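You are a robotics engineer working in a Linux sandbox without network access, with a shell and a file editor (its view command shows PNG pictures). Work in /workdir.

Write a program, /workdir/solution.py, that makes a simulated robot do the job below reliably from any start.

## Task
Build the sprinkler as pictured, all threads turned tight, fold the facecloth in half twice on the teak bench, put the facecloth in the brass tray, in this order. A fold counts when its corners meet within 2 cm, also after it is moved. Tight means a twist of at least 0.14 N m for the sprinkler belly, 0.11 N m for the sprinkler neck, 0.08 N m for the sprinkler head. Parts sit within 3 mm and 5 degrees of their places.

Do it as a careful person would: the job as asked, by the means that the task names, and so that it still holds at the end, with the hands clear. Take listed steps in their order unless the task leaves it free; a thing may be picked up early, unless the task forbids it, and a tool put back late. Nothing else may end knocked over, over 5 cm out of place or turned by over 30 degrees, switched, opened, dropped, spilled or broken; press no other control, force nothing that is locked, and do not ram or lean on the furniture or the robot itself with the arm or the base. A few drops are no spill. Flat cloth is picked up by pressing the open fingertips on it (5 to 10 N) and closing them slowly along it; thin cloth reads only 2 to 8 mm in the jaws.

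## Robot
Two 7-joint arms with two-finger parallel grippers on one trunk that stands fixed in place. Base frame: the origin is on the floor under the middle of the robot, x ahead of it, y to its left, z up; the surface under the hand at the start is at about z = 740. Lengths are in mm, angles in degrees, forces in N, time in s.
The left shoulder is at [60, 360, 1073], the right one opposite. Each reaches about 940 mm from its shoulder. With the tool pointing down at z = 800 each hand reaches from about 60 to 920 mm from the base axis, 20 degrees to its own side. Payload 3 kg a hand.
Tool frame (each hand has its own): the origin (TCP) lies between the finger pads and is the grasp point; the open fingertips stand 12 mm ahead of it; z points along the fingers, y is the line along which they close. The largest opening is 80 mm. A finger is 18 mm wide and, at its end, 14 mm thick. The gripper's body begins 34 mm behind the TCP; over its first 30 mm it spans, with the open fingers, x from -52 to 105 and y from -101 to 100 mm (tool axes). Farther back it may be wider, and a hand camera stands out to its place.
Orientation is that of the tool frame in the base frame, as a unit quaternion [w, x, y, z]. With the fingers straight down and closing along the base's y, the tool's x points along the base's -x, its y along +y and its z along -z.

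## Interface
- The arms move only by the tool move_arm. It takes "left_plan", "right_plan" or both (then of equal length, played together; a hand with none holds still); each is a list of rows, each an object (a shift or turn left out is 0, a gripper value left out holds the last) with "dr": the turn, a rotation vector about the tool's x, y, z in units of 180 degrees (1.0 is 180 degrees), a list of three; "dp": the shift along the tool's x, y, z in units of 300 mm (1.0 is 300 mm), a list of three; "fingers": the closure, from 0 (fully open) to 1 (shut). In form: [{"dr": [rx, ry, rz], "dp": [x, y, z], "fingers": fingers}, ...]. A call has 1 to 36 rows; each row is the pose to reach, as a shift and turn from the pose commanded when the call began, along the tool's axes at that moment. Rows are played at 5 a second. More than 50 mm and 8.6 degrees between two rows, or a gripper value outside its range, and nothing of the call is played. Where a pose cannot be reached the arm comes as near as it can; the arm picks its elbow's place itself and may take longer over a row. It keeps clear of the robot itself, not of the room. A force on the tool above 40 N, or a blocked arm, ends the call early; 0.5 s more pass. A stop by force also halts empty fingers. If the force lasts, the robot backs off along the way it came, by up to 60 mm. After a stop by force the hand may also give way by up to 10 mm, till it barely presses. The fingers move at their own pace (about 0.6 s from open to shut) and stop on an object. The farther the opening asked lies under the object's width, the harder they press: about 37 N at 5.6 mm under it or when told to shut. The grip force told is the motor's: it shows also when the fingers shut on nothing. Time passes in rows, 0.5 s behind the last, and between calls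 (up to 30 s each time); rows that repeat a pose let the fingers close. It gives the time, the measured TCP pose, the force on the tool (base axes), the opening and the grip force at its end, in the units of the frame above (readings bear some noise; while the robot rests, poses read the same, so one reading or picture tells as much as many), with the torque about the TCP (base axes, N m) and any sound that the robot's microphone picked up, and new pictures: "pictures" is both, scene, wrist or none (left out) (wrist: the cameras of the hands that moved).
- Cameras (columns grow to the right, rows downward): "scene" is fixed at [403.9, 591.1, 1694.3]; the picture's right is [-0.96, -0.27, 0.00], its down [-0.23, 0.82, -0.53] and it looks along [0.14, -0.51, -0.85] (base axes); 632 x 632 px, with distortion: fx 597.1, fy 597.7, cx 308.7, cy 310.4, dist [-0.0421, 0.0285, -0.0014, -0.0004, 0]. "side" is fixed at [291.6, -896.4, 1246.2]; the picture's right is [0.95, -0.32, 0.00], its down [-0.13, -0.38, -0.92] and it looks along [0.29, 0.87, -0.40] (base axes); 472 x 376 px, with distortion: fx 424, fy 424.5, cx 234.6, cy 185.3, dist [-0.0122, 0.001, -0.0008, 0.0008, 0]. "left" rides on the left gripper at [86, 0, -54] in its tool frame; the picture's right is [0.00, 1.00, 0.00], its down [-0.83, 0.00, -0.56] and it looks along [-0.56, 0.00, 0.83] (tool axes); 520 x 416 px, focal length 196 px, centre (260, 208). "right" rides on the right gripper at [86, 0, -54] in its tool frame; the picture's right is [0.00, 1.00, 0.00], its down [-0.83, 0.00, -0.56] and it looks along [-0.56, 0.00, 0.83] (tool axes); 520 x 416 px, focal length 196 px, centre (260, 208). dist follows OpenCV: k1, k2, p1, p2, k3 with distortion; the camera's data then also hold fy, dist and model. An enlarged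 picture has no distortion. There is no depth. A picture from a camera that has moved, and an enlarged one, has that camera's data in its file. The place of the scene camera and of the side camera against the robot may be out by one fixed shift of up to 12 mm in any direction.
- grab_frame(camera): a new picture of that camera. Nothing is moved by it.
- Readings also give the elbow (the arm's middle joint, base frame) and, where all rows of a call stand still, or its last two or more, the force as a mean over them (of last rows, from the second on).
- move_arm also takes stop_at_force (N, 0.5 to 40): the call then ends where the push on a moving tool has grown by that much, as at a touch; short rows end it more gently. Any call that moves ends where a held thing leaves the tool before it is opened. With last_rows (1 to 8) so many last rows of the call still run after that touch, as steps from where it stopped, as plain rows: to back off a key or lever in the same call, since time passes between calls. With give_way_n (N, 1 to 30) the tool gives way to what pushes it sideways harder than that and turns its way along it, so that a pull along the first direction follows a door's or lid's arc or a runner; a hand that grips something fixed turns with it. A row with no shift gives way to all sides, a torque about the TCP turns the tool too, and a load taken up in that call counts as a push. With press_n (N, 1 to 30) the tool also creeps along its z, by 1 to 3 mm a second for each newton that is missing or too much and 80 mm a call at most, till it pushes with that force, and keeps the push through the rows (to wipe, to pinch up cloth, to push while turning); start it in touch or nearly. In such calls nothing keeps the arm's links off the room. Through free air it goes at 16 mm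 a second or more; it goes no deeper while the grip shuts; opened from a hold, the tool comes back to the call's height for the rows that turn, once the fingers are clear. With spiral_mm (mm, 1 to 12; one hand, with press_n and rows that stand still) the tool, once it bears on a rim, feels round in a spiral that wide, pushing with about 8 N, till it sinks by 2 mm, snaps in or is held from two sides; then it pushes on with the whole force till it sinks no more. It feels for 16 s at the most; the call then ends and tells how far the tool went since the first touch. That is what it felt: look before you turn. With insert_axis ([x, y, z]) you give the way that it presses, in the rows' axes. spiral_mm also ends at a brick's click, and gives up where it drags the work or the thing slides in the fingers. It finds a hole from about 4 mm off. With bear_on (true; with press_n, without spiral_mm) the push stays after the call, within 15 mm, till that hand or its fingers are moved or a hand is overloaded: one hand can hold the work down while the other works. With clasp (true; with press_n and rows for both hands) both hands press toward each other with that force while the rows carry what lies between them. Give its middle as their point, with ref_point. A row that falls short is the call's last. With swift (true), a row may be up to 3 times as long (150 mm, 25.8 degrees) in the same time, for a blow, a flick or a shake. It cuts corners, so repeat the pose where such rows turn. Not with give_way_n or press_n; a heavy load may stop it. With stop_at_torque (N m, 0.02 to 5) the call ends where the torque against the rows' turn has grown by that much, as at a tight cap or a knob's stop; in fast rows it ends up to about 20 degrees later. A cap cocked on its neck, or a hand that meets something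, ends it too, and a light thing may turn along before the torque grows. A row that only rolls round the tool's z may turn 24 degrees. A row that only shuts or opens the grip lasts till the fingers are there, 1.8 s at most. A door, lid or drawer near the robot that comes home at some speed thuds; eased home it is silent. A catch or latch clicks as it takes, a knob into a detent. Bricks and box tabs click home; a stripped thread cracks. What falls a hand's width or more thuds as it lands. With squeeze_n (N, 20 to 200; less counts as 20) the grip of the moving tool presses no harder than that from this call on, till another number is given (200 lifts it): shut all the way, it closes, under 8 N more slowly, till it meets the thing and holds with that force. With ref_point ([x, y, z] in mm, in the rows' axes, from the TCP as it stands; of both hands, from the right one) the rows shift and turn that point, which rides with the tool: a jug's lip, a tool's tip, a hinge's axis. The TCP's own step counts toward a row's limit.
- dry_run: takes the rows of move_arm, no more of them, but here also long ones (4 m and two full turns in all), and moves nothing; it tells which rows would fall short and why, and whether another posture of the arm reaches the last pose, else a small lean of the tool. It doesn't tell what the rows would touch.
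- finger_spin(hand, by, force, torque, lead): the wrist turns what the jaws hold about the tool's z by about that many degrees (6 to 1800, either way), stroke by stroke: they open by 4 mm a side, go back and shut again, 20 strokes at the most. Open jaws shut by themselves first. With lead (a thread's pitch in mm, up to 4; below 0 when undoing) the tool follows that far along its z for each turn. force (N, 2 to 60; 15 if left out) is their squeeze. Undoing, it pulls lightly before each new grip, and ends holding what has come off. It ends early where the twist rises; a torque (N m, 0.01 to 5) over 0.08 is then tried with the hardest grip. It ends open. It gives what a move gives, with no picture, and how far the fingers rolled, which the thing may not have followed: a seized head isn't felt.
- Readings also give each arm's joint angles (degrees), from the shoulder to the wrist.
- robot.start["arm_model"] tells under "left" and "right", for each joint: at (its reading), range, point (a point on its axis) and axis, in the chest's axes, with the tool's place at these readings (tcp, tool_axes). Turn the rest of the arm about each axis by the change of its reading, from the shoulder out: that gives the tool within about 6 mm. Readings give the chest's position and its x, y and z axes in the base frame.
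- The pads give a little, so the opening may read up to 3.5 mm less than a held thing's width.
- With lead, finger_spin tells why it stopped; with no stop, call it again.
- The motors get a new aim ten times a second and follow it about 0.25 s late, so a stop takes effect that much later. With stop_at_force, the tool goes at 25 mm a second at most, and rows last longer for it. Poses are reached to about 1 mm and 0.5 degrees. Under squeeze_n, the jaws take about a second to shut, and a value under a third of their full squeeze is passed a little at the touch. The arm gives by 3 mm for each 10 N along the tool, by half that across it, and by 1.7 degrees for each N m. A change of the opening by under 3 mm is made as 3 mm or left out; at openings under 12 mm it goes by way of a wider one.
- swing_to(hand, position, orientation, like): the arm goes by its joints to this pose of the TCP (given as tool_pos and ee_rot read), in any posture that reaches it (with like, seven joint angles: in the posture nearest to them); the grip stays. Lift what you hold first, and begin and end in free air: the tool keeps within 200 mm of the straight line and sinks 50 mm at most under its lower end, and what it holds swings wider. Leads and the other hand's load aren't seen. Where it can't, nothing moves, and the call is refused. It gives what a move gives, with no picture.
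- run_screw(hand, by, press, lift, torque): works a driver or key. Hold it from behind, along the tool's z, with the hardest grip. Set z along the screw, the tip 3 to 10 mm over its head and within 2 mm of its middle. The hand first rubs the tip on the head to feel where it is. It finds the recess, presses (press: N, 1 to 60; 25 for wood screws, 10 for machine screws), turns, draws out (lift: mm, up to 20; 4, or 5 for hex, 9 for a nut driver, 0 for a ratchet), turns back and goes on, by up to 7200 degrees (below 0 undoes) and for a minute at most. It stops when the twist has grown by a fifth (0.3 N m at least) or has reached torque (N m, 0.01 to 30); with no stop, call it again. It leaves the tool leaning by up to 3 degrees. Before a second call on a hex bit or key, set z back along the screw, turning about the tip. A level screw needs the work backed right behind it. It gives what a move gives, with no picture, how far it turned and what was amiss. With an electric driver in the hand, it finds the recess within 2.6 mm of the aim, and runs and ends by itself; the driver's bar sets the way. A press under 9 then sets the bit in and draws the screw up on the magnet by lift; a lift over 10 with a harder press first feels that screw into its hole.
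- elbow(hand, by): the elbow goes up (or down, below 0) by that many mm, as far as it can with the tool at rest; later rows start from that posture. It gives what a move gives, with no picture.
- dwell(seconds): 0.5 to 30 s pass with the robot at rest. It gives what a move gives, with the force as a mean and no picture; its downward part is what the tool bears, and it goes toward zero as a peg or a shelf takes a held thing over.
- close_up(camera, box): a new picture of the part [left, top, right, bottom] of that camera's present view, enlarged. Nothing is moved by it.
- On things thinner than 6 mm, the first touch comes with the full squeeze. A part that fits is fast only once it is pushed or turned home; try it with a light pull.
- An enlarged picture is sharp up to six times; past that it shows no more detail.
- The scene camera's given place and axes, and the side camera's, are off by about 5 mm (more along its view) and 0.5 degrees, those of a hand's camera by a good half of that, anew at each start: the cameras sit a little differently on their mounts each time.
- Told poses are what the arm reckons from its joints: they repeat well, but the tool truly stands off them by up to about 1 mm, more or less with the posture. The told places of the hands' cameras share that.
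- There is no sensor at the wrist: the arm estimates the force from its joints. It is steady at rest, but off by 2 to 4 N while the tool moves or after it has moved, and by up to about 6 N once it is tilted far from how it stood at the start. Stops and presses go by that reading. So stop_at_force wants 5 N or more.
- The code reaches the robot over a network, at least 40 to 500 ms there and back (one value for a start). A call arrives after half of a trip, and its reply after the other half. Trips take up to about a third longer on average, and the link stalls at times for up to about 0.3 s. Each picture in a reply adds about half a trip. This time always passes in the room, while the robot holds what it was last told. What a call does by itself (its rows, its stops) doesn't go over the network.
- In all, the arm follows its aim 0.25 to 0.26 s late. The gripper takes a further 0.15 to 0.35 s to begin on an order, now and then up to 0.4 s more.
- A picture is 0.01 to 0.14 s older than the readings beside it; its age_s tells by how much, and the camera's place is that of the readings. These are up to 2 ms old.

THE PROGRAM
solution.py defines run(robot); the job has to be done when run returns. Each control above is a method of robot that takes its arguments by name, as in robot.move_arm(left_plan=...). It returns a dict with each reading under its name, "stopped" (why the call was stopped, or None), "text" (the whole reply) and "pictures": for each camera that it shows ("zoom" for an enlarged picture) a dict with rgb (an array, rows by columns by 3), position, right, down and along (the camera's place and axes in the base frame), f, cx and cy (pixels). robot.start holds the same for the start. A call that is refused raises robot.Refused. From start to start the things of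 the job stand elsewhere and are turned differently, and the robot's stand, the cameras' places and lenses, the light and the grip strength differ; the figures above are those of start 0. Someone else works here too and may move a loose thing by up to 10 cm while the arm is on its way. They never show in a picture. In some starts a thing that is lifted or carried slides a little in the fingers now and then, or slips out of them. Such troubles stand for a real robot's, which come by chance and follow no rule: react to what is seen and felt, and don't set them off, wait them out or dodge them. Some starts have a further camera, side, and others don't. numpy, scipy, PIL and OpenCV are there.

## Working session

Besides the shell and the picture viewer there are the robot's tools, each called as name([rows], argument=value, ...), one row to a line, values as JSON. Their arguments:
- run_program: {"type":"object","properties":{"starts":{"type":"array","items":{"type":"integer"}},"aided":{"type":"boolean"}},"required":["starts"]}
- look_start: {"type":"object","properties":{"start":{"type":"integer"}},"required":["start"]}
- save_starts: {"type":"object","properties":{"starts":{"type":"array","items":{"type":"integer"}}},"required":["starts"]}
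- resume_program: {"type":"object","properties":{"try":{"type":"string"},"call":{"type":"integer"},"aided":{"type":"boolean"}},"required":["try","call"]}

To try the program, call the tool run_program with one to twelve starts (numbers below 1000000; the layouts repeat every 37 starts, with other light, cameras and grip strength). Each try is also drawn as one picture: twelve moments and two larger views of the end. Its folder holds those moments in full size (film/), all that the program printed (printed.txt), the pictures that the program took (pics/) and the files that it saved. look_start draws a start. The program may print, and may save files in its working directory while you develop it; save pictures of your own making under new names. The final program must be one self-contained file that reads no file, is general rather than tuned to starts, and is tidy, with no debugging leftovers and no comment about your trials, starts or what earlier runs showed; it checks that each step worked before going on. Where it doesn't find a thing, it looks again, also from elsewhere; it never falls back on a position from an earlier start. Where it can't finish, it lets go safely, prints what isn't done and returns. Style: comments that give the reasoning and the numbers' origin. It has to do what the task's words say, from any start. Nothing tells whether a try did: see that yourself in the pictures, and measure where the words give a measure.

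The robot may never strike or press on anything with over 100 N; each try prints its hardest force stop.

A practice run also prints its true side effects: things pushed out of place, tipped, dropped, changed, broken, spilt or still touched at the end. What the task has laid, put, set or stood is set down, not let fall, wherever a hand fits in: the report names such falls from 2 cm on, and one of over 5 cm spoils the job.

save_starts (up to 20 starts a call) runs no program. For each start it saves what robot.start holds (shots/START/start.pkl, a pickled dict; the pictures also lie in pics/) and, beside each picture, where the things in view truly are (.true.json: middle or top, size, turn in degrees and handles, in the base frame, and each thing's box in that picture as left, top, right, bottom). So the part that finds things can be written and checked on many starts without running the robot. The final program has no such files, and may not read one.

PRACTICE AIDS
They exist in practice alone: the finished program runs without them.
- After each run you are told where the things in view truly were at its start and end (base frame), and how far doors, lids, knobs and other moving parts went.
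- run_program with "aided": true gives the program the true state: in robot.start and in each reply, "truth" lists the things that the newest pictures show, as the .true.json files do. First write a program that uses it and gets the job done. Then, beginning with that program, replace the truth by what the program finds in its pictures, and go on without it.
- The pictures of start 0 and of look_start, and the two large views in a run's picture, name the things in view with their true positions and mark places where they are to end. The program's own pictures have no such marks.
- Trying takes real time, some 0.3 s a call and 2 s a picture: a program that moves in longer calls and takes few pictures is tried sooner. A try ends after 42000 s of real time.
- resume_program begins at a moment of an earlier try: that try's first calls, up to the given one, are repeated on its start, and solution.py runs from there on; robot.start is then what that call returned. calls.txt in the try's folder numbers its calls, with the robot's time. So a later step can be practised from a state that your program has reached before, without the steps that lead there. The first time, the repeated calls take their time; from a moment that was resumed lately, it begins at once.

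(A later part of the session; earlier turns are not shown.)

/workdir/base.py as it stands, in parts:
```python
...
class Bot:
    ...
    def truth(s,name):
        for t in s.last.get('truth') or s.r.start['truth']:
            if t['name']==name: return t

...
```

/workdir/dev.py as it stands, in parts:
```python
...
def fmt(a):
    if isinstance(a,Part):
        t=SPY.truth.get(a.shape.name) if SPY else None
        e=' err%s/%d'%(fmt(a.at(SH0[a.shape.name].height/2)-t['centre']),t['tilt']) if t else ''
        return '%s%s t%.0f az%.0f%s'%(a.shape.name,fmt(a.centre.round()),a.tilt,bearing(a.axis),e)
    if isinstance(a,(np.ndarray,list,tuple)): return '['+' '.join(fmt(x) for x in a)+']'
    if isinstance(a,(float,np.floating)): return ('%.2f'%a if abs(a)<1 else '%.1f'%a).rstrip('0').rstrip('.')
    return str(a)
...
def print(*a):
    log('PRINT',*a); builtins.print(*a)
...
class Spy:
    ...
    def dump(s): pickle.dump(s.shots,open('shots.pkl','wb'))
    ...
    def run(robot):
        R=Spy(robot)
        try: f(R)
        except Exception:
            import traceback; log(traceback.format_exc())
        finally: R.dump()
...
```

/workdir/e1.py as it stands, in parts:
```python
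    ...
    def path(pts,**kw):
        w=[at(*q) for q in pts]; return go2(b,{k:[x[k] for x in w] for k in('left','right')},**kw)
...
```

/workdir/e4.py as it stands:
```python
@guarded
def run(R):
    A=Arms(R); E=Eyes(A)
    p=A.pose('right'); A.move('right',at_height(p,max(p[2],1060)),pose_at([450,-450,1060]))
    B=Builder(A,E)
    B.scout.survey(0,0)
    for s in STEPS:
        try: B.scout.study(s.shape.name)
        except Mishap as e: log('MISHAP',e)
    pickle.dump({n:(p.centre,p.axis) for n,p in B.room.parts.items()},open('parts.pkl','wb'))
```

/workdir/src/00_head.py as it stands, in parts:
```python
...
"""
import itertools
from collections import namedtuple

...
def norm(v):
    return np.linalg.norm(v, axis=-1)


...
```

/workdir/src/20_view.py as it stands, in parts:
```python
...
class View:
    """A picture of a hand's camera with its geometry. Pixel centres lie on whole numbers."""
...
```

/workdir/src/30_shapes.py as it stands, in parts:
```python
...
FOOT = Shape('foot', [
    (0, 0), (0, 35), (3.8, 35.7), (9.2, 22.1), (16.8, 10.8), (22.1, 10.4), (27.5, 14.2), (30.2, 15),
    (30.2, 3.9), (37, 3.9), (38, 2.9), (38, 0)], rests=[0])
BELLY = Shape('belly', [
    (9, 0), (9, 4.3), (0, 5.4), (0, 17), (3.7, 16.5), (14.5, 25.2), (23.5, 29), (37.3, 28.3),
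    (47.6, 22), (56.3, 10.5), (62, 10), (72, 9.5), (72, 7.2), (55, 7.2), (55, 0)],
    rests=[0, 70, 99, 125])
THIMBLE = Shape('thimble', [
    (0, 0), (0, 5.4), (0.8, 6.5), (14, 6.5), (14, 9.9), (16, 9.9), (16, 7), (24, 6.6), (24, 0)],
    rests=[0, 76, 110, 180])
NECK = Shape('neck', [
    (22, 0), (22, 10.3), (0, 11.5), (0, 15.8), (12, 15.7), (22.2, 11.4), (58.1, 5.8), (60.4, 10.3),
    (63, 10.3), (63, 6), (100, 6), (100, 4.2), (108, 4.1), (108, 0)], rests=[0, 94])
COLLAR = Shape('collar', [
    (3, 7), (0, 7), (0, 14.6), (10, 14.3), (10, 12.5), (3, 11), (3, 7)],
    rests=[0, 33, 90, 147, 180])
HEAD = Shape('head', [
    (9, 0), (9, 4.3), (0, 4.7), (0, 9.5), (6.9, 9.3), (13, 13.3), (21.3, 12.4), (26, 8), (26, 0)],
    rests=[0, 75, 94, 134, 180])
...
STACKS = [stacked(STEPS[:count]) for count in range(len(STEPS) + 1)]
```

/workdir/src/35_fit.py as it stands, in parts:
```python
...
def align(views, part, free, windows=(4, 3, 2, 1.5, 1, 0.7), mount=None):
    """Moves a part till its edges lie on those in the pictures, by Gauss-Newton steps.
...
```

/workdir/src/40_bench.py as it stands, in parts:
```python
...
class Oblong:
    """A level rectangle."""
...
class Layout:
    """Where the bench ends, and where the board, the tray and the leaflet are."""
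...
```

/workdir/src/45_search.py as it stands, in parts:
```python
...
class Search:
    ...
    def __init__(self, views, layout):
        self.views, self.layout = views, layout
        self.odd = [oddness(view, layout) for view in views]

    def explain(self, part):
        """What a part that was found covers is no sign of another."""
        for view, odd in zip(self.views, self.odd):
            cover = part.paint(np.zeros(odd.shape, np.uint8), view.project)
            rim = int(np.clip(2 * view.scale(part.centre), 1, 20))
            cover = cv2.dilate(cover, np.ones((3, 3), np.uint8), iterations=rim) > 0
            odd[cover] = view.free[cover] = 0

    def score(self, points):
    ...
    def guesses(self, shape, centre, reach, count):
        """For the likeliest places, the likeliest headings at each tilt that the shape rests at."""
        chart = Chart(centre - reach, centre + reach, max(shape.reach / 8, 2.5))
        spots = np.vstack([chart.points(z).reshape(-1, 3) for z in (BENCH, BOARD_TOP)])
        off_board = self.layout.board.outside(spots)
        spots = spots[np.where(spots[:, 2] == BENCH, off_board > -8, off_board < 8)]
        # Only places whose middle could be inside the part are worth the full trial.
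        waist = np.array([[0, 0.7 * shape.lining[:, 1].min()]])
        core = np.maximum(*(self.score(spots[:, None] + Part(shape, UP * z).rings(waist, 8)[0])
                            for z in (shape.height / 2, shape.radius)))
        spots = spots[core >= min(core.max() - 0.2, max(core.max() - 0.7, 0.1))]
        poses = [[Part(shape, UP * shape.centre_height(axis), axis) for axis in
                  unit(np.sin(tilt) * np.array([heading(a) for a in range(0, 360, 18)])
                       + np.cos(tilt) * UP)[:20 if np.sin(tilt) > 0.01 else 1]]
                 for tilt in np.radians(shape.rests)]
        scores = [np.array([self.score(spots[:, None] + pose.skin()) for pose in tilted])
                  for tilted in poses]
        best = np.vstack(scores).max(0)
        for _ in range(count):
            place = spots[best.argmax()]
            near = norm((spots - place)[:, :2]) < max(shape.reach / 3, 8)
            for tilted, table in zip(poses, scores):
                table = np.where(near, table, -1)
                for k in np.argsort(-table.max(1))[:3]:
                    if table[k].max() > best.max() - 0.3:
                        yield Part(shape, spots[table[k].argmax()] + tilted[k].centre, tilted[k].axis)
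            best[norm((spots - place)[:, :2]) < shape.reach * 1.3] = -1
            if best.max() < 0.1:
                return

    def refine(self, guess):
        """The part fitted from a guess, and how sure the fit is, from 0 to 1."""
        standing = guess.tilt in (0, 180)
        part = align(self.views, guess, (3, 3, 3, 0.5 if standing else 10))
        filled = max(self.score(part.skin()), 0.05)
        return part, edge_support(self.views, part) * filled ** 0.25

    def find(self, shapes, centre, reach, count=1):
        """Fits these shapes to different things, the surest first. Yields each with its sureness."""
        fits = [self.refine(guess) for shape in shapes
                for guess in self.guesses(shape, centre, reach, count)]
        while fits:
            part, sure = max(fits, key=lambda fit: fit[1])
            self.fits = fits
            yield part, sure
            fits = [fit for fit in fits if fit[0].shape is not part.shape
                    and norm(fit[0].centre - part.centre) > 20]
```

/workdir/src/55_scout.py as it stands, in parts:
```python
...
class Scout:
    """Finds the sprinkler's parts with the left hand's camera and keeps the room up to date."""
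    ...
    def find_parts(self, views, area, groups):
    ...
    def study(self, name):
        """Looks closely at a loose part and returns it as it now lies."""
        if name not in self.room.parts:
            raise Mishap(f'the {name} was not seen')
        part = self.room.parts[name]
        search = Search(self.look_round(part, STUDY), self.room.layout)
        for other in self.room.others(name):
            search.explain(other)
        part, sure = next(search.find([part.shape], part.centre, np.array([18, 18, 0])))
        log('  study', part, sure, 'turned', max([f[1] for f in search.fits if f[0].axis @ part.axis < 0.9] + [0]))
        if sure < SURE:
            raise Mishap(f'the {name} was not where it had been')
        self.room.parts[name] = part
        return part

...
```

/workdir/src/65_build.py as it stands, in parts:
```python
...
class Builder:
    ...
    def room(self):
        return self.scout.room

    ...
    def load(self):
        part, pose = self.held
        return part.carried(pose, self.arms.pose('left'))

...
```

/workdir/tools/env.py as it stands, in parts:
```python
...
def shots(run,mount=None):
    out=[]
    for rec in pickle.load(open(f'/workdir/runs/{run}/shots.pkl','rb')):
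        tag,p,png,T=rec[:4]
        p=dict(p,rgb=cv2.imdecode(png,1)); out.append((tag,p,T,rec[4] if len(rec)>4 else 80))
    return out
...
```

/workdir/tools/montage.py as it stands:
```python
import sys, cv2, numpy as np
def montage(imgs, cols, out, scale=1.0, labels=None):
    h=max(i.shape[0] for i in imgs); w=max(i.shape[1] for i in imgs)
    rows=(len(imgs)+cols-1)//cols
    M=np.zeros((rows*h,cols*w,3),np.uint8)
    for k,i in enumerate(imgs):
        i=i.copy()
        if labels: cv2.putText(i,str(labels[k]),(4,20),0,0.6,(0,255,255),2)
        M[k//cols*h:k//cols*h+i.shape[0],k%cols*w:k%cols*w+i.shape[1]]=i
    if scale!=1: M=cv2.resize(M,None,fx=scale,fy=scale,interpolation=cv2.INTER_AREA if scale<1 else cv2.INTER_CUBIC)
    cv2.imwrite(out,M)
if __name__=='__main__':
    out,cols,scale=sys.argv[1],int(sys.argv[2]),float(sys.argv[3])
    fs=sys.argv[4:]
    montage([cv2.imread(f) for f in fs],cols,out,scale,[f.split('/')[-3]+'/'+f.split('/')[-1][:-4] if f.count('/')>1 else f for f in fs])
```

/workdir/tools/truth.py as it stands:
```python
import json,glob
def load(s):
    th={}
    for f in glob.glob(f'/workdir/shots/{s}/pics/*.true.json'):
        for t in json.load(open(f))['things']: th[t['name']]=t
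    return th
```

```bash
cd /workdir
for s in 119 122 124; do echo == $s; cut -c1-170 runs/022_start$s/log.txt | grep -v '^  File\|^    [a-zA-Z^~]' | tail -8; done; echo; cut -c1-150 runs/022_start120/log.txt; for d in runs/022*; do tail -2 $d/log.txt | head -1| cut -c1-100; done
```

```text
== 119
  32 #31   found head[297 164 752] t180 az-167 err[1.1 0.44 -0.8]/180 0.64
  32 #31   found thimble[305 350 752] t180 az84 err[1.2 -0.13 -0.19]/180 0.6
  32 #31 Traceback (most recent call last):
         ~^^^
        [shape] for shape in loose if shape.reach > 30] + [[s for s in loose if s.reach <= 30]])
        ^^^^^^^^^^^^^^^^^^^^^^^^^^^^^^^^^^^^^^^^^^^^^^^^^^^^^^^^^^^^^^^^^^^^^^^^^^^^^^^^^^^^^^^^
<run_path>.Mishap: the foot was not seen

== 122
  40 #31   found head[248 256 753] t93 az-112 err[0.34 0.45 -0.26]/94 0.55
  40 #31   found thimble[276 376 749] t75 az174 err[0.45 -0.62 -0.22]/76 0.32
  40 #31 Traceback (most recent call last):
         ~^^^
        [shape] for shape in loose if shape.reach > 30] + [[s for s in loose if s.reach <= 30]])
        ^^^^^^^^^^^^^^^^^^^^^^^^^^^^^^^^^^^^^^^^^^^^^^^^^^^^^^^^^^^^^^^^^^^^^^^^^^^^^^^^^^^^^^^^
<run_path>.Mishap: the foot was not seen

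== 124
  40 #32   found head[335 294 763] t0 az79 err[-0.01 -0.35 -0.35]/0 0.64
  40 #32   found thimble[520 437 747] t114 az77 err[0.25 4.2 -1.7]/76 0.35
  40 #32 Traceback (most recent call last):
         ~^^^
        [shape] for shape in loose if shape.reach > 30] + [[s for s in loose if s.reach <= 30]])
        ^^^^^^^^^^^^^^^^^^^^^^^^^^^^^^^^^^^^^^^^^^^^^^^^^^^^^^^^^^^^^^^^^^^^^^^^^^^^^^^^^^^^^^^^
<run_path>.Mishap: the foot was not seen


  14 #19   found foot[570 180 769] t0 az16 err[-7 -3.8 -0.25]/0 0.7
  37 #31   mount [1.8 4.6 2] [-0.26 0.33 0.19] foot[576 184 769] t0 az-20 err[-0.53 -0.24 -0]/0 0.68
  37 #31   found foot[697 202 769] t0 az-66 err[120.1 18 -0.12]/0 0.25
  37 #31   found belly[676 174 776] t102 az-54 err[-21.2 -38.1 0.08]/99 0.16
  37 #31   found neck[696 153 761] t96 az-38 err[-0.47 0.23 -0.04]/96 0.55
  37 #31   found collar[433 223 753] t32 az179 err[-0.9 -0.31 0.96]/32 0.56
  37 #31   found head[427 300 754] t0 az-168 err[-0.48 -0.4 1.1]/2 0.5
  37 #31   found thimble[731 209 764] t0 az32 err[203.8 -71 1.7]/0 0.24
  37 #31 MISHAP the belly was not seen
  37 #31 MISHAP the thimble was not seen
  59 #40   study neck[686 158 762] t95 az-35 err[-9.9 4.5 1.2]/96 0.22 turned 0.12
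  59 #40 MISHAP the neck was not where it had been
  75 #50   study collar[433 222 753] t32 az180 err[-0.73 -0.71 0.52]/32 0.53 turned 0.46
  89 #59   study head[427 299 753] t1 az173 err[-0.3 -0.65 0.48]/2 0.58 turned 0.35
<run_path>.Mishap: the foot was not seen
<run_path>.Mishap: the foot was not seen
  75 #50   study collar[433 222 753] t32 az180 err[-0.73 -0.71 0.52]/32 0.53 turned 0.46
<run_path>.Mishap: the foot was not seen
<run_path>.Mishap: the foot was not seen
<run_path>.Mishap: the foot was not seen
<run_path>.Mishap: the foot was not seen
<run_path>.Mishap: the foot was not seen
<run_path>.Mishap: the foot was not seen
<run_path>.Mishap: the foot was not seen
```

```bash
cd /workdir; cat >> tools/env.py <<'E'
import os
exec(open('/workdir/dev.py').read().split("def log(")[0])
def log(*a): print(*map(fmt,a))
class _S: truth={}
SPY=_S()
def pics(run):
    d=glob.glob(f'/workdir/runs/{run}*')[0] if not run.startswith('/') else run; out={}
    for n,p,T,w in pickle.load(open(d+'/shots.pkl','rb')):
        f=glob.glob(d+'/pics/%03d_*.png'%n)
        if f: out[n]=(dict(p,rgb=cv2.imread(f[0])[:,:,::-1].copy()),T,w)
    return out
def mosaic(P,ns,m):
    ps=[P[n][0] for n in ns]; rgb=np.vstack([np.hstack([ps[0]['rgb'],ps[1]['rgb']]),np.hstack([ps[2]['rgb'],ps[3]['rgb']])])
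    return View({**ps[0],'rgb':rgb},m,80)
def mount_of(run):
    import re
    l=[x for x in open(glob.glob(f'/workdir/runs/{run}*')[0]+'/log.txt') if 'mount' in x][-1]
    a,b=re.findall(r'\[([^\]]*)\]',l)[:2]; f=lambda s:[float(x) if x not in('-','') else 0 for x in s.split(' ')]
    return np.r_[f(a),np.radians(f(b))]
E
cat > /tmp/a.py <<'E'
exec(open('/workdir/tools/env.py').read())
np.set_printoptions(precision=1,suppress=True,linewidth=200)
print(STACKS[0].section+[19,0], STACKS[0].lining, FOOT.lining)
print(list(pics('022_start120')))
E
python3 /tmp/a.py | tr '\n' ' '; grep -h mount runs/022*/log.txt | cut -c1-150
```

```text
[[ 0.   0. ]  [ 0.  35. ]  [ 3.6 35.7]  [ 4.  35.3]  [ 9.3 21.9]  [15.9 12.1]  [17.5 10.7]  [22.1 10.4]  [27.3 14.1]  [30.2 15. ]  [30.2  5.2]  [31.5  3.9]  [37.   3.9]  [38.   2.9]  [38.   0. ]] [[-17.5  34. ]  [ -5.8  15. ]  [  5.8  11. ]  [ 17.5   2.8]] [[-17.5  34. ]  [ -5.8  14.8]  [  5.8  11. ]  [ 17.5   2.8]] [4, 7, 8, 9, 12, 13, 14, 18, 19, 25, 40, 44, 53]   33 #33   mount [2.8 0.75 -4.3] [-0.11 0.01 -0.04] foot[518 261 769] t0 az85 err[0.4 -0.41 -0]/0 0.69
  32 #31   mount [-1.5 0.78 2.9] [-0.04 0.2 0.17] foot[487 247 769] t0 az41 err[0.67 -0.14 0]/0 0.7
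  37 #31   mount [1.8 4.6 2] [-0.26 0.33 0.19] foot[576 184 769] t0 az-20 err[-0.53 -0.24 -0]/0 0.68
  40 #31   mount [1.1 -0.15 -1.8] [0.15 0.09 0.05] foot[416 248 769] t0 az-79 err[0.49 0.72 0]/0 0.71
  40 #32   mount [-1.7 -0.92 -3.4] [-0.05 0 0.03] foot[532 267 769] t0 az57 err[-1 0.07 -0]/0 0.7
  33 #31   mount [-0.68 -2.2 3.2] [-0.2 -0.03 -0.01] foot[461 251 769] t0 az60 err[-1.1 0.11 0]/0 0.66
  38 #31   mount [-0.9 -0.73 6.1] [-0.24 -0.22 -0.13] foot[459 245 769] t0 az-105 err[0.59 -0.16 0]/0 0.7
  38 #31   mount [-1.7 -2.8 -1.1] [-0.09 -0.13 -0.06] foot[482 190 769] t0 az-102 err[-0.37 -0.34 0]/0 0.7
  36 #31   mount [-0.81 0.91 -0.69] [-0.12 -0.04 -0.02] foot[428 280 769] t0 az-46 err[-1.3 -0.46 -0]/0 0.69
  33 #31   mount [-0.95 -0.91 2.7] [-0.09 0.06 0.05] foot[517 328 769] t0 az-155 err[0.1 -0.47 0]/0 0.7
```

```bash
cd /workdir; ls runs/022_start120/pics/*.png | xargs -n1 basename | tr '\n' ' '; head -34 runs/022_start120/calls.txt | tr '\n' ';'; python3 -c "
import pickle; print([r[0] for r in pickle.load(open('runs/022_start120/shots.pkl','rb'))])"
```

```text
000_left.png 000_right.png 000_scene.png 000_side.png 004_left.png 007_zoom.png 008_zoom.png 009_zoom.png 010_zoom.png 012_zoom.png 013_zoom.png 014_zoom.png 015_zoom.png 018_zoom.png 019_zoom.png 020_zoom.png 021_zoom.png 025_zoom.png 029_zoom.png 033_zoom.png 036_zoom.png 040_zoom.png 044_zoom.png 048_zoom.png 053_zoom.png 057_zoom.png 061_zoom.png 064_zoom.png 068_zoom.png 072_zoom.png 1 1.8 s move_arm;2 3.0 s move_arm;3 4.5 s move_arm;4 4.8 s grab_frame;5 7.7 s move_arm;6 8.0 s close_up;7 8.3 s close_up;8 8.7 s close_up;9 9.1 s close_up;10 11.0 s move_arm;11 11.2 s close_up;12 11.6 s close_up;13 11.9 s close_up;14 12.3 s close_up;15 14.2 s move_arm;16 14.5 s close_up;17 14.8 s close_up;18 15.2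 s close_up;19 15.6 s close_up;20 19.5 s move_arm;21 23.0 s move_arm;22 23.3 s close_up;23 24.7 s move_arm;24 27.9 s move_arm;25 28.1 s close_up;26 29.2 s move_arm;27 32.7 s move_arm;28 32.9 s close_up;29 34.1 s move_arm;30 37.1 s move_arm;31 37.4 s close_up;32 46.5 s move_arm;33 48.6 s move_arm;34 48.9 s close_up;[4, 6, 7, 8, 9, 11, 12, 13, 14, 16, 17, 18, 19, 22, 25, 28, 31, 34, 37, 40, 44, 47, 50, 53, 56, 59]
```

```bash
cd /workdir; python3 - <<'E'
s=open('tools/env.py').read()
s=s.replace('''    for n,p,T,w in pickle.load(open(d+'/shots.pkl','rb')):
        f=glob.glob(d+'/pics/%03d_*.png'%n)
        if f: out[n]=(dict(p,rgb=cv2.imread(f[0])[:,:,::-1].copy()),T,w)
''','''    fs=sorted([f for f in glob.glob(d+'/pics/*.png') if not os.path.basename(f).startswith('000_')],key=lambda f:int(os.path.basename(f).split('_')[0]))
    for f,(n,p,T,w) in zip(fs,pickle.load(open(d+'/shots.pkl','rb'))): out[n]=(dict(p,rgb=cv2.imread(f)[:,:,::-1].copy()),T,w)
''')
s+='''
def survey_views(run,k=0):
    P=pics(run); N=list(P); m=mount_of(run); i=[j for j,n in enumerate(N) if P[n][0]['f']<200][k]
    SPY.truth=P[N[i+12]][1]
    return [View(P[N[i]][0],m,80)]+[mosaic(P,N[i+1+4*j:i+5+4*j],m) for j in range(3)]
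'''
open('tools/env.py','w').write(s)
s=open('src/45_search.py').read()
s=s.replace("        self.views, self.layout = views, layout\n","        self.views, self.layout = [copy.copy(view) for view in views], layout\n")
s=s.replace("            odd[cover] = view.free[cover] = 0\n","            odd[cover], view.free = 0, np.uint8(view.free * ~cover)\n")
s=s.replace('''        part = align(self.views, guess, (3, 3, 3, 0.5 if standing else 10))''','''        windows = (7, 5, 4, 3, 2, 1.5, 1, 0.7)[0 if guess.shape.reach > 30 else 2:]
        part = align(self.views, guess, (4, 4, 3, 0.5 if standing else 10), windows)''')
s=s.replace("def find(self, shapes, centre, reach, count=1):","def find(self, shapes, centre, reach, count=1, known=()):")
s=s.replace('''                for guess in self.guesses(shape, centre, reach, count)]
''','''                for guess in self.guesses(shape, centre, reach, count)]
        fits += [self.refine(part) for part in known]
''')
s=s.replace("max(shape.reach / 8, 2.5))","np.clip(shape.reach / 8, 2.5, 4.5))")
open('src/45_search.py','w').write(s)
s=open('src/00_head.py').read()
s=s.replace("import itertools\n","import copy\nimport itertools\n")
open('src/00_head.py','w').write(s)
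s=open('src/55_scout.py').read()
s=s.replace("np.array([18, 18, 0])))","np.array([18, 18, 0]), known=[part]))")
open('src/55_scout.py','w').write(s)
E
cat > tools/survtest.py <<'E'
exec(open('/workdir/tools/env.py').read())
ims=[]
for st in sys.argv[1:]:
    run=os.path.basename(st); V=survey_views(run); t0=time.time()
    sc=Scout(None,None); b=Layout(V[:1]).board; area=Oblong(b.centre-[20,0,0],0,(420,420))
    out=[]; log=lambda *a: out.append(a)
    sc.find_parts(V,area,[[FOOT],[BELLY],[NECK],[THIMBLE,COLLAR,HEAD]])
    print(run,'f',[round(v.f) for v in V[1:]],round(time.time()-t0),'s',' '.join('%s:%.2f'%(p.shape.name[:2],s) for _,p,s in out))
    for _,p,s in out:
        t=SPY.truth[p.shape.name]
        if norm(p.centre-t['centre'])>2.5 or abs(p.tilt-t['tilt'])>7: print('    BAD',fmt(p),fmt(s))
    pickle.dump({n:(p.centre,p.axis) for n,p in sc.room.parts.items()},open('/workdir/v/parts_%d.pkl'%(int(run.split('start')[1])%37),'wb'))
E
ls -d runs/022* | xargs -n5 -P2 python3 tools/survtest.py
```

```text
022_start125 f [679, 679, 679] 7 s fo:0.67 be:0.46 ne:0.56 he:0.61 co:0.58 th:0.33
022_start126 f [679, 636, 679] 8 s fo:0.70 be:0.59 ne:0.60 co:0.67 th:0.49 he:0.48
022_start129 f [679, 679, 679] 7 s fo:0.72 be:0.62 ne:0.25 he:0.66 co:0.55 th:0.34
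    BAD neck[590 226 762] t94 az-2 err[-8.2 -1.6 1.2]/96 0.25
    BAD thimble[555 225 763] t110 az-8 err[131.5 -42.5 0.63]/0 0.34
022_start134 f [679, 679, 679] 7 s fo:0.72 be:0.60 ne:0.60 co:0.68 he:0.55 th:0.30
    BAD thimble[279 267 746] t77 az-87 err[-3.6 0.17 -2.5]/76 0.3
022_start146 f [679, 679, 679] 7 s fo:0.71 be:0.52 ne:0.59 he:0.56 co:0.55 th:0.38
022_start113 f [679, 679, 679] 7 s fo:0.70 be:0.56 ne:0.24 he:0.65 co:0.42
    BAD neck[656 235 763] t89 az159 err[-3.6 -0.6 2]/96 0.24
    BAD collar[613 241 764] t94 az-2 err[215.7 -108.2 8.9]/0 0.42
022_start119 f [679, 679, 679] 7 s fo:0.71 be:0.63 ne:0.60 co:0.67 he:0.64 th:0.60
022_start120 f [679, 679, 679] 7 s fo:0.70 be:0.55 ne:0.60 co:0.55 he:0.50 th:0.39
022_start122 f [679, 679, 679] 7 s fo:0.73 be:0.54 ne:0.62 co:0.70 he:0.55 th:0.26
    BAD thimble[275 378 745] t75 az-37 err[-0.6 0.81 -4.2]/76 0.26
022_start124 f [679, 679, 679] 7 s fo:0.69 be:0.57 ne:0.62 co:0.71 he:0.63 th:0.35
    BAD thimble[520 437 748] t114 az76 err[0.27 4 -1.4]/76 0.35
```

```bash
cd /workdir && wc -l src/*.py dev.py e4.py tools/*.py old/*.py && cat mk.sh
```

```text
    81 src/00_head.py
   112 src/10_arms.py
   115 src/20_view.py
   176 src/30_shapes.py
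    79 src/35_fit.py
   153 src/40_bench.py
    95 src/45_search.py
   100 src/50_room.py
   133 src/55_scout.py
   110 src/60_plan.py
   204 src/65_build.py
    49 dev.py
    10 e4.py
    69 tools/bundle.py
    47 tools/env.py
    22 tools/k1.py
    15 tools/montage.py
    11 tools/ortho.py
    41 tools/plantest.py
    35 tools/prof.py
    31 tools/refine.py
    12 tools/survtest.py
     6 tools/truth.py
   113 old/base.py
    41 old/dev.py
    92 old/e1.py
    13 old/e2.py
    49 old/kin.py
  2014 total
#!/bin/bash
# mk.sh part1.py part2.py ... -> solution.py
cat "$@" > /workdir/solution.py
```

```bash
cd /workdir && cat src/00_head.py src/10_arms.py src/20_view.py
```

```text
"""Builds the sprinkler, folds the facecloth twice and lays it in the brass tray.

Lengths are in mm, angles in degrees, forces in N, all in the robot's base frame.
"""
import copy
import itertools
from collections import namedtuple

import cv2
import numpy as np
from scipy import ndimage, optimize
from scipy.spatial.transform import Rotation

BENCH = 740.0  # height of the bench top, as the task gives it
UP = np.array([0.0, 0.0, 1.0])


class Mishap(Exception):
    """A step did not turn out as planned; the caller looks again and has another go."""


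# ---------------------------------------------------------------- geometry
# A pose is [x, y, z, yaw, pitch, roll]. With all angles 0 the fingers point down, close along
# the base's y, and the hand's camera is on the robot's side. Yaw is the hand's heading; it is
# never wrapped, so that it also tells how far the wrist is wound. A positive pitch leans the
# hand's body toward its heading and raises the camera.
FINGERS_DOWN = np.diag([-1.0, 1.0, -1.0])


def pose_at(point, yaw=0.0, pitch=0.0, roll=0.0):
    return np.array([*point, yaw, pitch, roll], float)


def axes_of(pose):
    """The tool's x, y and z as columns; also for an array of poses."""
    return Rotation.from_euler('ZYX', pose[..., 3:], degrees=True).as_matrix() @ FINGERS_DOWN


def shifted(pose, shift):
    return pose + np.r_[shift, 0.0, 0.0, 0.0]


def backed(pose, distance):
    """The pose drawn back along its own fingers."""
    return shifted(pose, -distance * axes_of(pose)[:, 2])


def at_height(thing, z):
    """A point or a pose, brought to another height."""
    return np.r_[thing[:2], z, thing[3:]]


def norm(v):
    return np.linalg.norm(v, axis=-1)


def unit(v):
    return v / np.maximum(norm(v), 1e-9)[..., None]


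def heading(degrees):
    return np.array([np.cos(np.radians(degrees)), np.sin(np.radians(degrees)), 0.0])


def bearing(v):
    return np.degrees(np.arctan2(v[1], v[0]))


def wrap(degrees):
    return (degrees + 180) % 360 - 180


def steps_through(ways, stride=40.0, turn=8.0):
    """Cuts the legs between waypoints into even steps. Each waypoint has one pose a hand."""
    steps = []
    for a, b in zip(ways, ways[1:]):
        d = np.atleast_2d(b - a)
        count = int(np.ceil(max(norm(d[:, :3]).max() / stride,
                                (norm(d[:, 3:5]) + np.abs(d[:, 5])).max() / turn, 1)))
        steps += [a + (b - a) * k / count for k in range(1, count + 1)]
    return np.array(steps)


# ---------------------------------------------------------------- the arms
HANDS = ('left', 'right')
WIDE_OPEN = 80.0
GIVE = 0.3  # mm that the arm gives along the tool for each newton, as the task gives it


def closure(opening):
    return float(np.clip(1 - opening / WIDE_OPEN, 0, 1))


class Arms:
    """Moves the hands by poses in the base frame and keeps the newest readings."""

    def __init__(self, robot):
        self.robot = robot
        self.reply = robot.start
        self.yaw_near = dict.fromkeys(HANDS, 0.0)

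    def pose(self, hand):
        w, x, y, z = self.reply[hand + '_ee_rot']
        turn = Rotation.from_quat([x, y, z, w]) * Rotation.from_matrix(FINGERS_DOWN)
        yaw, pitch, roll = turn.as_euler('ZYX', degrees=True)
        yaw = self.yaw_near[hand] + wrap(yaw - self.yaw_near[hand])
        return pose_at(self.reply[hand + '_tool_pos'], yaw, pitch, roll)

    def width(self, hand):
        return self.reply[hand + '_grip_width']

    def push(self, hand):
        """How hard the tool presses along its fingers."""
        return -axes_of(self.pose(hand))[:, 2] @ self.reply[hand + '_contact_force']

    def rows(self, hand, poses, opening=None):
        """Poses as rows of move_arm, which count from the present pose along the tool's axes."""
        now = self.pose(hand)
        axes = axes_of(now)
        shifts = (poses[:, :3] - now[:3]) @ axes / 300
        turns = Rotation.from_matrix(axes.T @ axes_of(poses)).as_rotvec() / np.pi
        for before, turn in zip(turns, turns[1:]):
            if norm(turn - before) > 1:  # past half a turn a rotation vector flips over
                turn -= 2 * unit(turn)
        grip = {} if opening is None else {'fingers': closure(opening)}
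        return [{'dp': p.tolist(), 'dr': r.tolist(), **grip} for p, r in zip(shifts, turns)]

    def play(self, plans, **options):
        """One call of move_arm. Returns whether it ran to its end."""
        self.reply = self.robot.move_arm(**{hand + '_plan': rows for hand, rows in plans.items()},
                                         **options)
        return not self.reply['stopped']

    def glide(self, ways, opening=None, stride=40.0, turn=8.0, **options):
        """Takes one hand or both through their waypoints. Returns whether they got there."""
        hands = list(ways)
        points = np.array([[self.pose(hand), *ways[hand]] for hand in hands]).swapaxes(0, 1)
        steps = steps_through(points, stride, turn)
        for first in range(0, len(steps), 36):
            part = steps[first:first + 36]
            plans = {hand: self.rows(hand, part[:, k], opening) for k, hand in enumerate(hands)}
            self.yaw_near.update({hand: part[len(part) // 2, k, 3] for k, hand in enumerate(hands)})
            if not self.play(plans, **options):
                return False
            # A row out of reach ends the call without a stop being told.
            miss = np.array([self.pose(hand) for hand in hands]) - part[-1]
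            if norm(miss[:, :3]).max() > 12 or np.abs(miss[:, 4]).max() > 4:
                return False
        return True

    def move_all(self, ways, **options):
        if not self.glide(ways, **options):
            raise Mishap(self.reply['stopped'] or 'a pose was out of reach')

    def move(self, hand, *ways, **options):
        self.move_all({hand: ways}, **options)

    def settle(self, hand, pose):
        """Moves, then makes up for what the arm fell short by."""
        self.move(hand, pose)
        if norm((self.pose(hand) - pose)[:3]) > 0.3:
            self.move(hand, pose)

    def feel(self, hand, *ways, stride=5.0):
        """Moves slowly and stops at a touch. Returns whether something was touched."""
        # The force reads up to 4 N off in motion, so 6 N is the lightest sure touch.
        return not self.glide({hand: ways}, stride=stride, stop_at_force=6)

    def grip(self, hands, opening, **options):
        self.play({hand: [{'fingers': closure(opening)}] * 3 for hand in hands}, **options)

    def advance(self, hand, distance):
        """Shifts the tool along its fingers, or back for a distance below 0."""
        count = int(abs(distance) // 30) + 1
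        return self.play({hand: [{'dp': [0, 0, distance * k / count / 300]}
                                 for k in range(1, count + 1)]})

    def roll(self, hand, angle, pace=22.0, **options):
        """Turns a hand that points down about its fingers; above 0 is clockwise from above."""
        count = int(np.ceil(abs(angle) / pace))
        self.yaw_near[hand] = self.pose(hand)[3] - angle / 2
        return self.play({hand: [{'dr': [0, 0, angle * k / count / 180]}
                                 for k in range(1, count + 1)]}, **options)

    def ease(self, hand):
        """Takes back the push that a pressing call leaves on."""
        self.advance(hand, -GIVE * max(self.push(hand) - 1, 0))

    def reaches(self, hand, *ways):
        """Whether the arm could follow these waypoints from its present posture."""
        steps = steps_through([self.pose(hand), *ways], stride=400, turn=45)
        reply = self.robot.dry_run(**{hand + '_plan': self.rows(hand, steps[:36])})
        return 'short' not in reply['text']


# ---------------------------------------------------------------- pictures
# The hands' cameras as the task gives them: place and axes in the tool frame, size and lens.
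CAMERA_PLACE = np.array([86.0, 0.0, -54.0])
CAMERA_AXES = np.array([[0, 1, 0], [-0.8267, 0, -0.5626], [-0.5626, 0, 0.8267]]).T
CAMERA_SIZE = np.array([520.0, 416.0])
CAMERA_F = 196.0


def hand_blocks(opening):
    """The hand as boxes in the tool frame, each by its lowest and its highest corner.

    Finger tips and body are the task's figures; the rest was measured from pictures.
    """
    blocks = [((-33, -101, -100), (33, 101, -34)),  # body
              ((-52, -45, -100), (98, 45, -45)), ((0, -45, -100), (105, 45, -57))]  # the camera
    for side in (-1, 1):
        for wide, thick, back, front in ((9, 14, -12, 12), (11, 27, -34, -10)):
            y = sorted((side * opening / 2, side * (opening / 2 + thick)))
            blocks.append(((-wide, y[0], back), (wide, y[1], front)))
    return np.array(blocks, float)


def sample(image, pixels):
    """The image at fractional pixels, given in an array of any shape."""
    flat = pixels.reshape(-1, 2).astype(np.float32)
    rows = -(-len(flat) // 4096)  # cv2.remap takes no side over 32767
    grid = np.resize(flat, (rows, min(len(flat), 4096), 2))
    values = cv2.remap(image, grid, None, cv2.INTER_LINEAR, borderMode=cv2.BORDER_REPLICATE)
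    depth = image.shape[2:]
    return values.reshape(-1, *depth)[:len(flat)].reshape(pixels.shape[:-1] + depth)


class View:
    """A picture of a hand's camera with its geometry. Pixel centres lie on whole numbers."""

    def __init__(self, picture, mount, opening):
        self.rgb = picture['rgb']
        self.told_place = np.array(picture['position'], float)
        self.told_axes = np.array([picture['right'], picture['down'], picture['along']], float).T
        self.f = picture['f']
        self.centre = np.array([picture['cx'], picture['cy']]) - 0.5
        self.remount(mount)
        smooth = cv2.GaussianBlur(self.rgb.astype(np.float32), (0, 0), 0.9)
        # Brightness counts less than hue for edges: polished metal is full of highlights.
        self.lab = cv2.cvtColor(smooth / 255, cv2.COLOR_RGB2Lab) * np.float32([0.7, 1, 1])
        # Ratios of the channels do not change with the light's strength; 8 tames dark grain.
        red, green, blue = np.log(smooth + 8).transpose(2, 0, 1)
        self.hue = np.dstack([red - green, blue - green])
        self.light = green
        self.free = self.past_the_hand(opening)

    def past_the_hand(self, opening):
        """1 where the picture shows the room and 0 where the hand's own fingers or body are."""
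        free = np.ones(self.rgb.shape[:2], np.uint8)
        blocks = hand_blocks(opening) + np.array([-2.5, 2.5])[:, None]
        for block in np.delete(blocks, [1, 2], axis=0):
            local = (np.array(list(itertools.product(*block.T))) - CAMERA_PLACE) @ CAMERA_AXES
            pixels = self.centre + self.f * local[:, :2] / np.maximum(local[:, 2:], 5.0)
            cv2.fillConvexPoly(free, cv2.convexHull(pixels.astype(np.int32)), 0)
        free[[0, -1]] = free[:, [0, -1]] = 0
        return free

    def remount(self, mount):
        """Corrects the told pose by a shift (mm) and a turn (radians) in the camera's axes."""
        self.place = self.told_place + self.told_axes @ mount[:3]
        self.axes = self.told_axes @ Rotation.from_rotvec(mount[3:]).as_matrix()

    def project(self, points):
        local = (points - self.place) @ self.axes
        return self.centre + self.f * local[..., :2] / np.maximum(local[..., 2:], 1.0)

    def rays(self, pixels):
        flat = (pixels - self.centre) / self.f
        return unit(flat @ self.axes[:, :2].T + self.axes[:, 2])

    def on_level(self, pixels, z):
        rays = self.rays(pixels)
        return self.place + rays * (z - self.place[2]) / np.minimum(rays[..., 2:], -1e-3)

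    def shows(self, pixels):
        return sample(self.free, pixels) > 0

    def scale(self, point):
        """Pixels to the mm at that point."""
        return self.f / ((point - self.place) @ self.axes[:, 2])


class Eyes:
    """Takes pictures with the hands' cameras."""

    def __init__(self, arms):
        self.arms = arms
        self.mount = {hand: np.zeros(6) for hand in HANDS}

    def whole(self, hand):
        picture = self.arms.robot.grab_frame(camera=hand)['pictures'][hand]
        return View(picture, self.mount[hand], self.arms.width(hand))

    def closer(self, hand, points, tiles=1):
        """An enlarged picture that holds these points, put together from tiles by tiles."""
        pose = self.arms.pose(hand)
        local = ((points - pose[:3]) @ axes_of(pose) - CAMERA_PLACE) @ CAMERA_AXES
        pixels = CAMERA_SIZE / 2 + CAMERA_F * local[:, :2] / np.maximum(local[:, 2:], 1.0)
        # Past six times a picture shows no more. Sizes of 10 by 8 keep the tiles on whole pixels.
        share = np.clip((np.ptp(pixels, axis=0) / CAMERA_SIZE).max(), 1 / 6, 1)
        tile = np.array([10, 8]) * min(np.ceil(share * 52 / tiles), 52 // tiles)
        corner = (pixels.min(0) + pixels.max(0) - tile * tiles) / 2
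        corner = np.clip(corner, 0, CAMERA_SIZE - tile * tiles).round()
        pictures = [[self.arms.robot.close_up(
            camera=hand, box=[*map(float, corner + tile * (i, j)), *map(float, corner + tile * (i + 1, j + 1))]
        )['pictures']['zoom'] for i in range(tiles)] for j in range(tiles)]
        rgb = np.vstack([np.hstack([picture['rgb'] for picture in row]) for row in pictures])
        return View({**pictures[0][0], 'rgb': rgb}, self.mount[hand], self.arms.width(hand))
```

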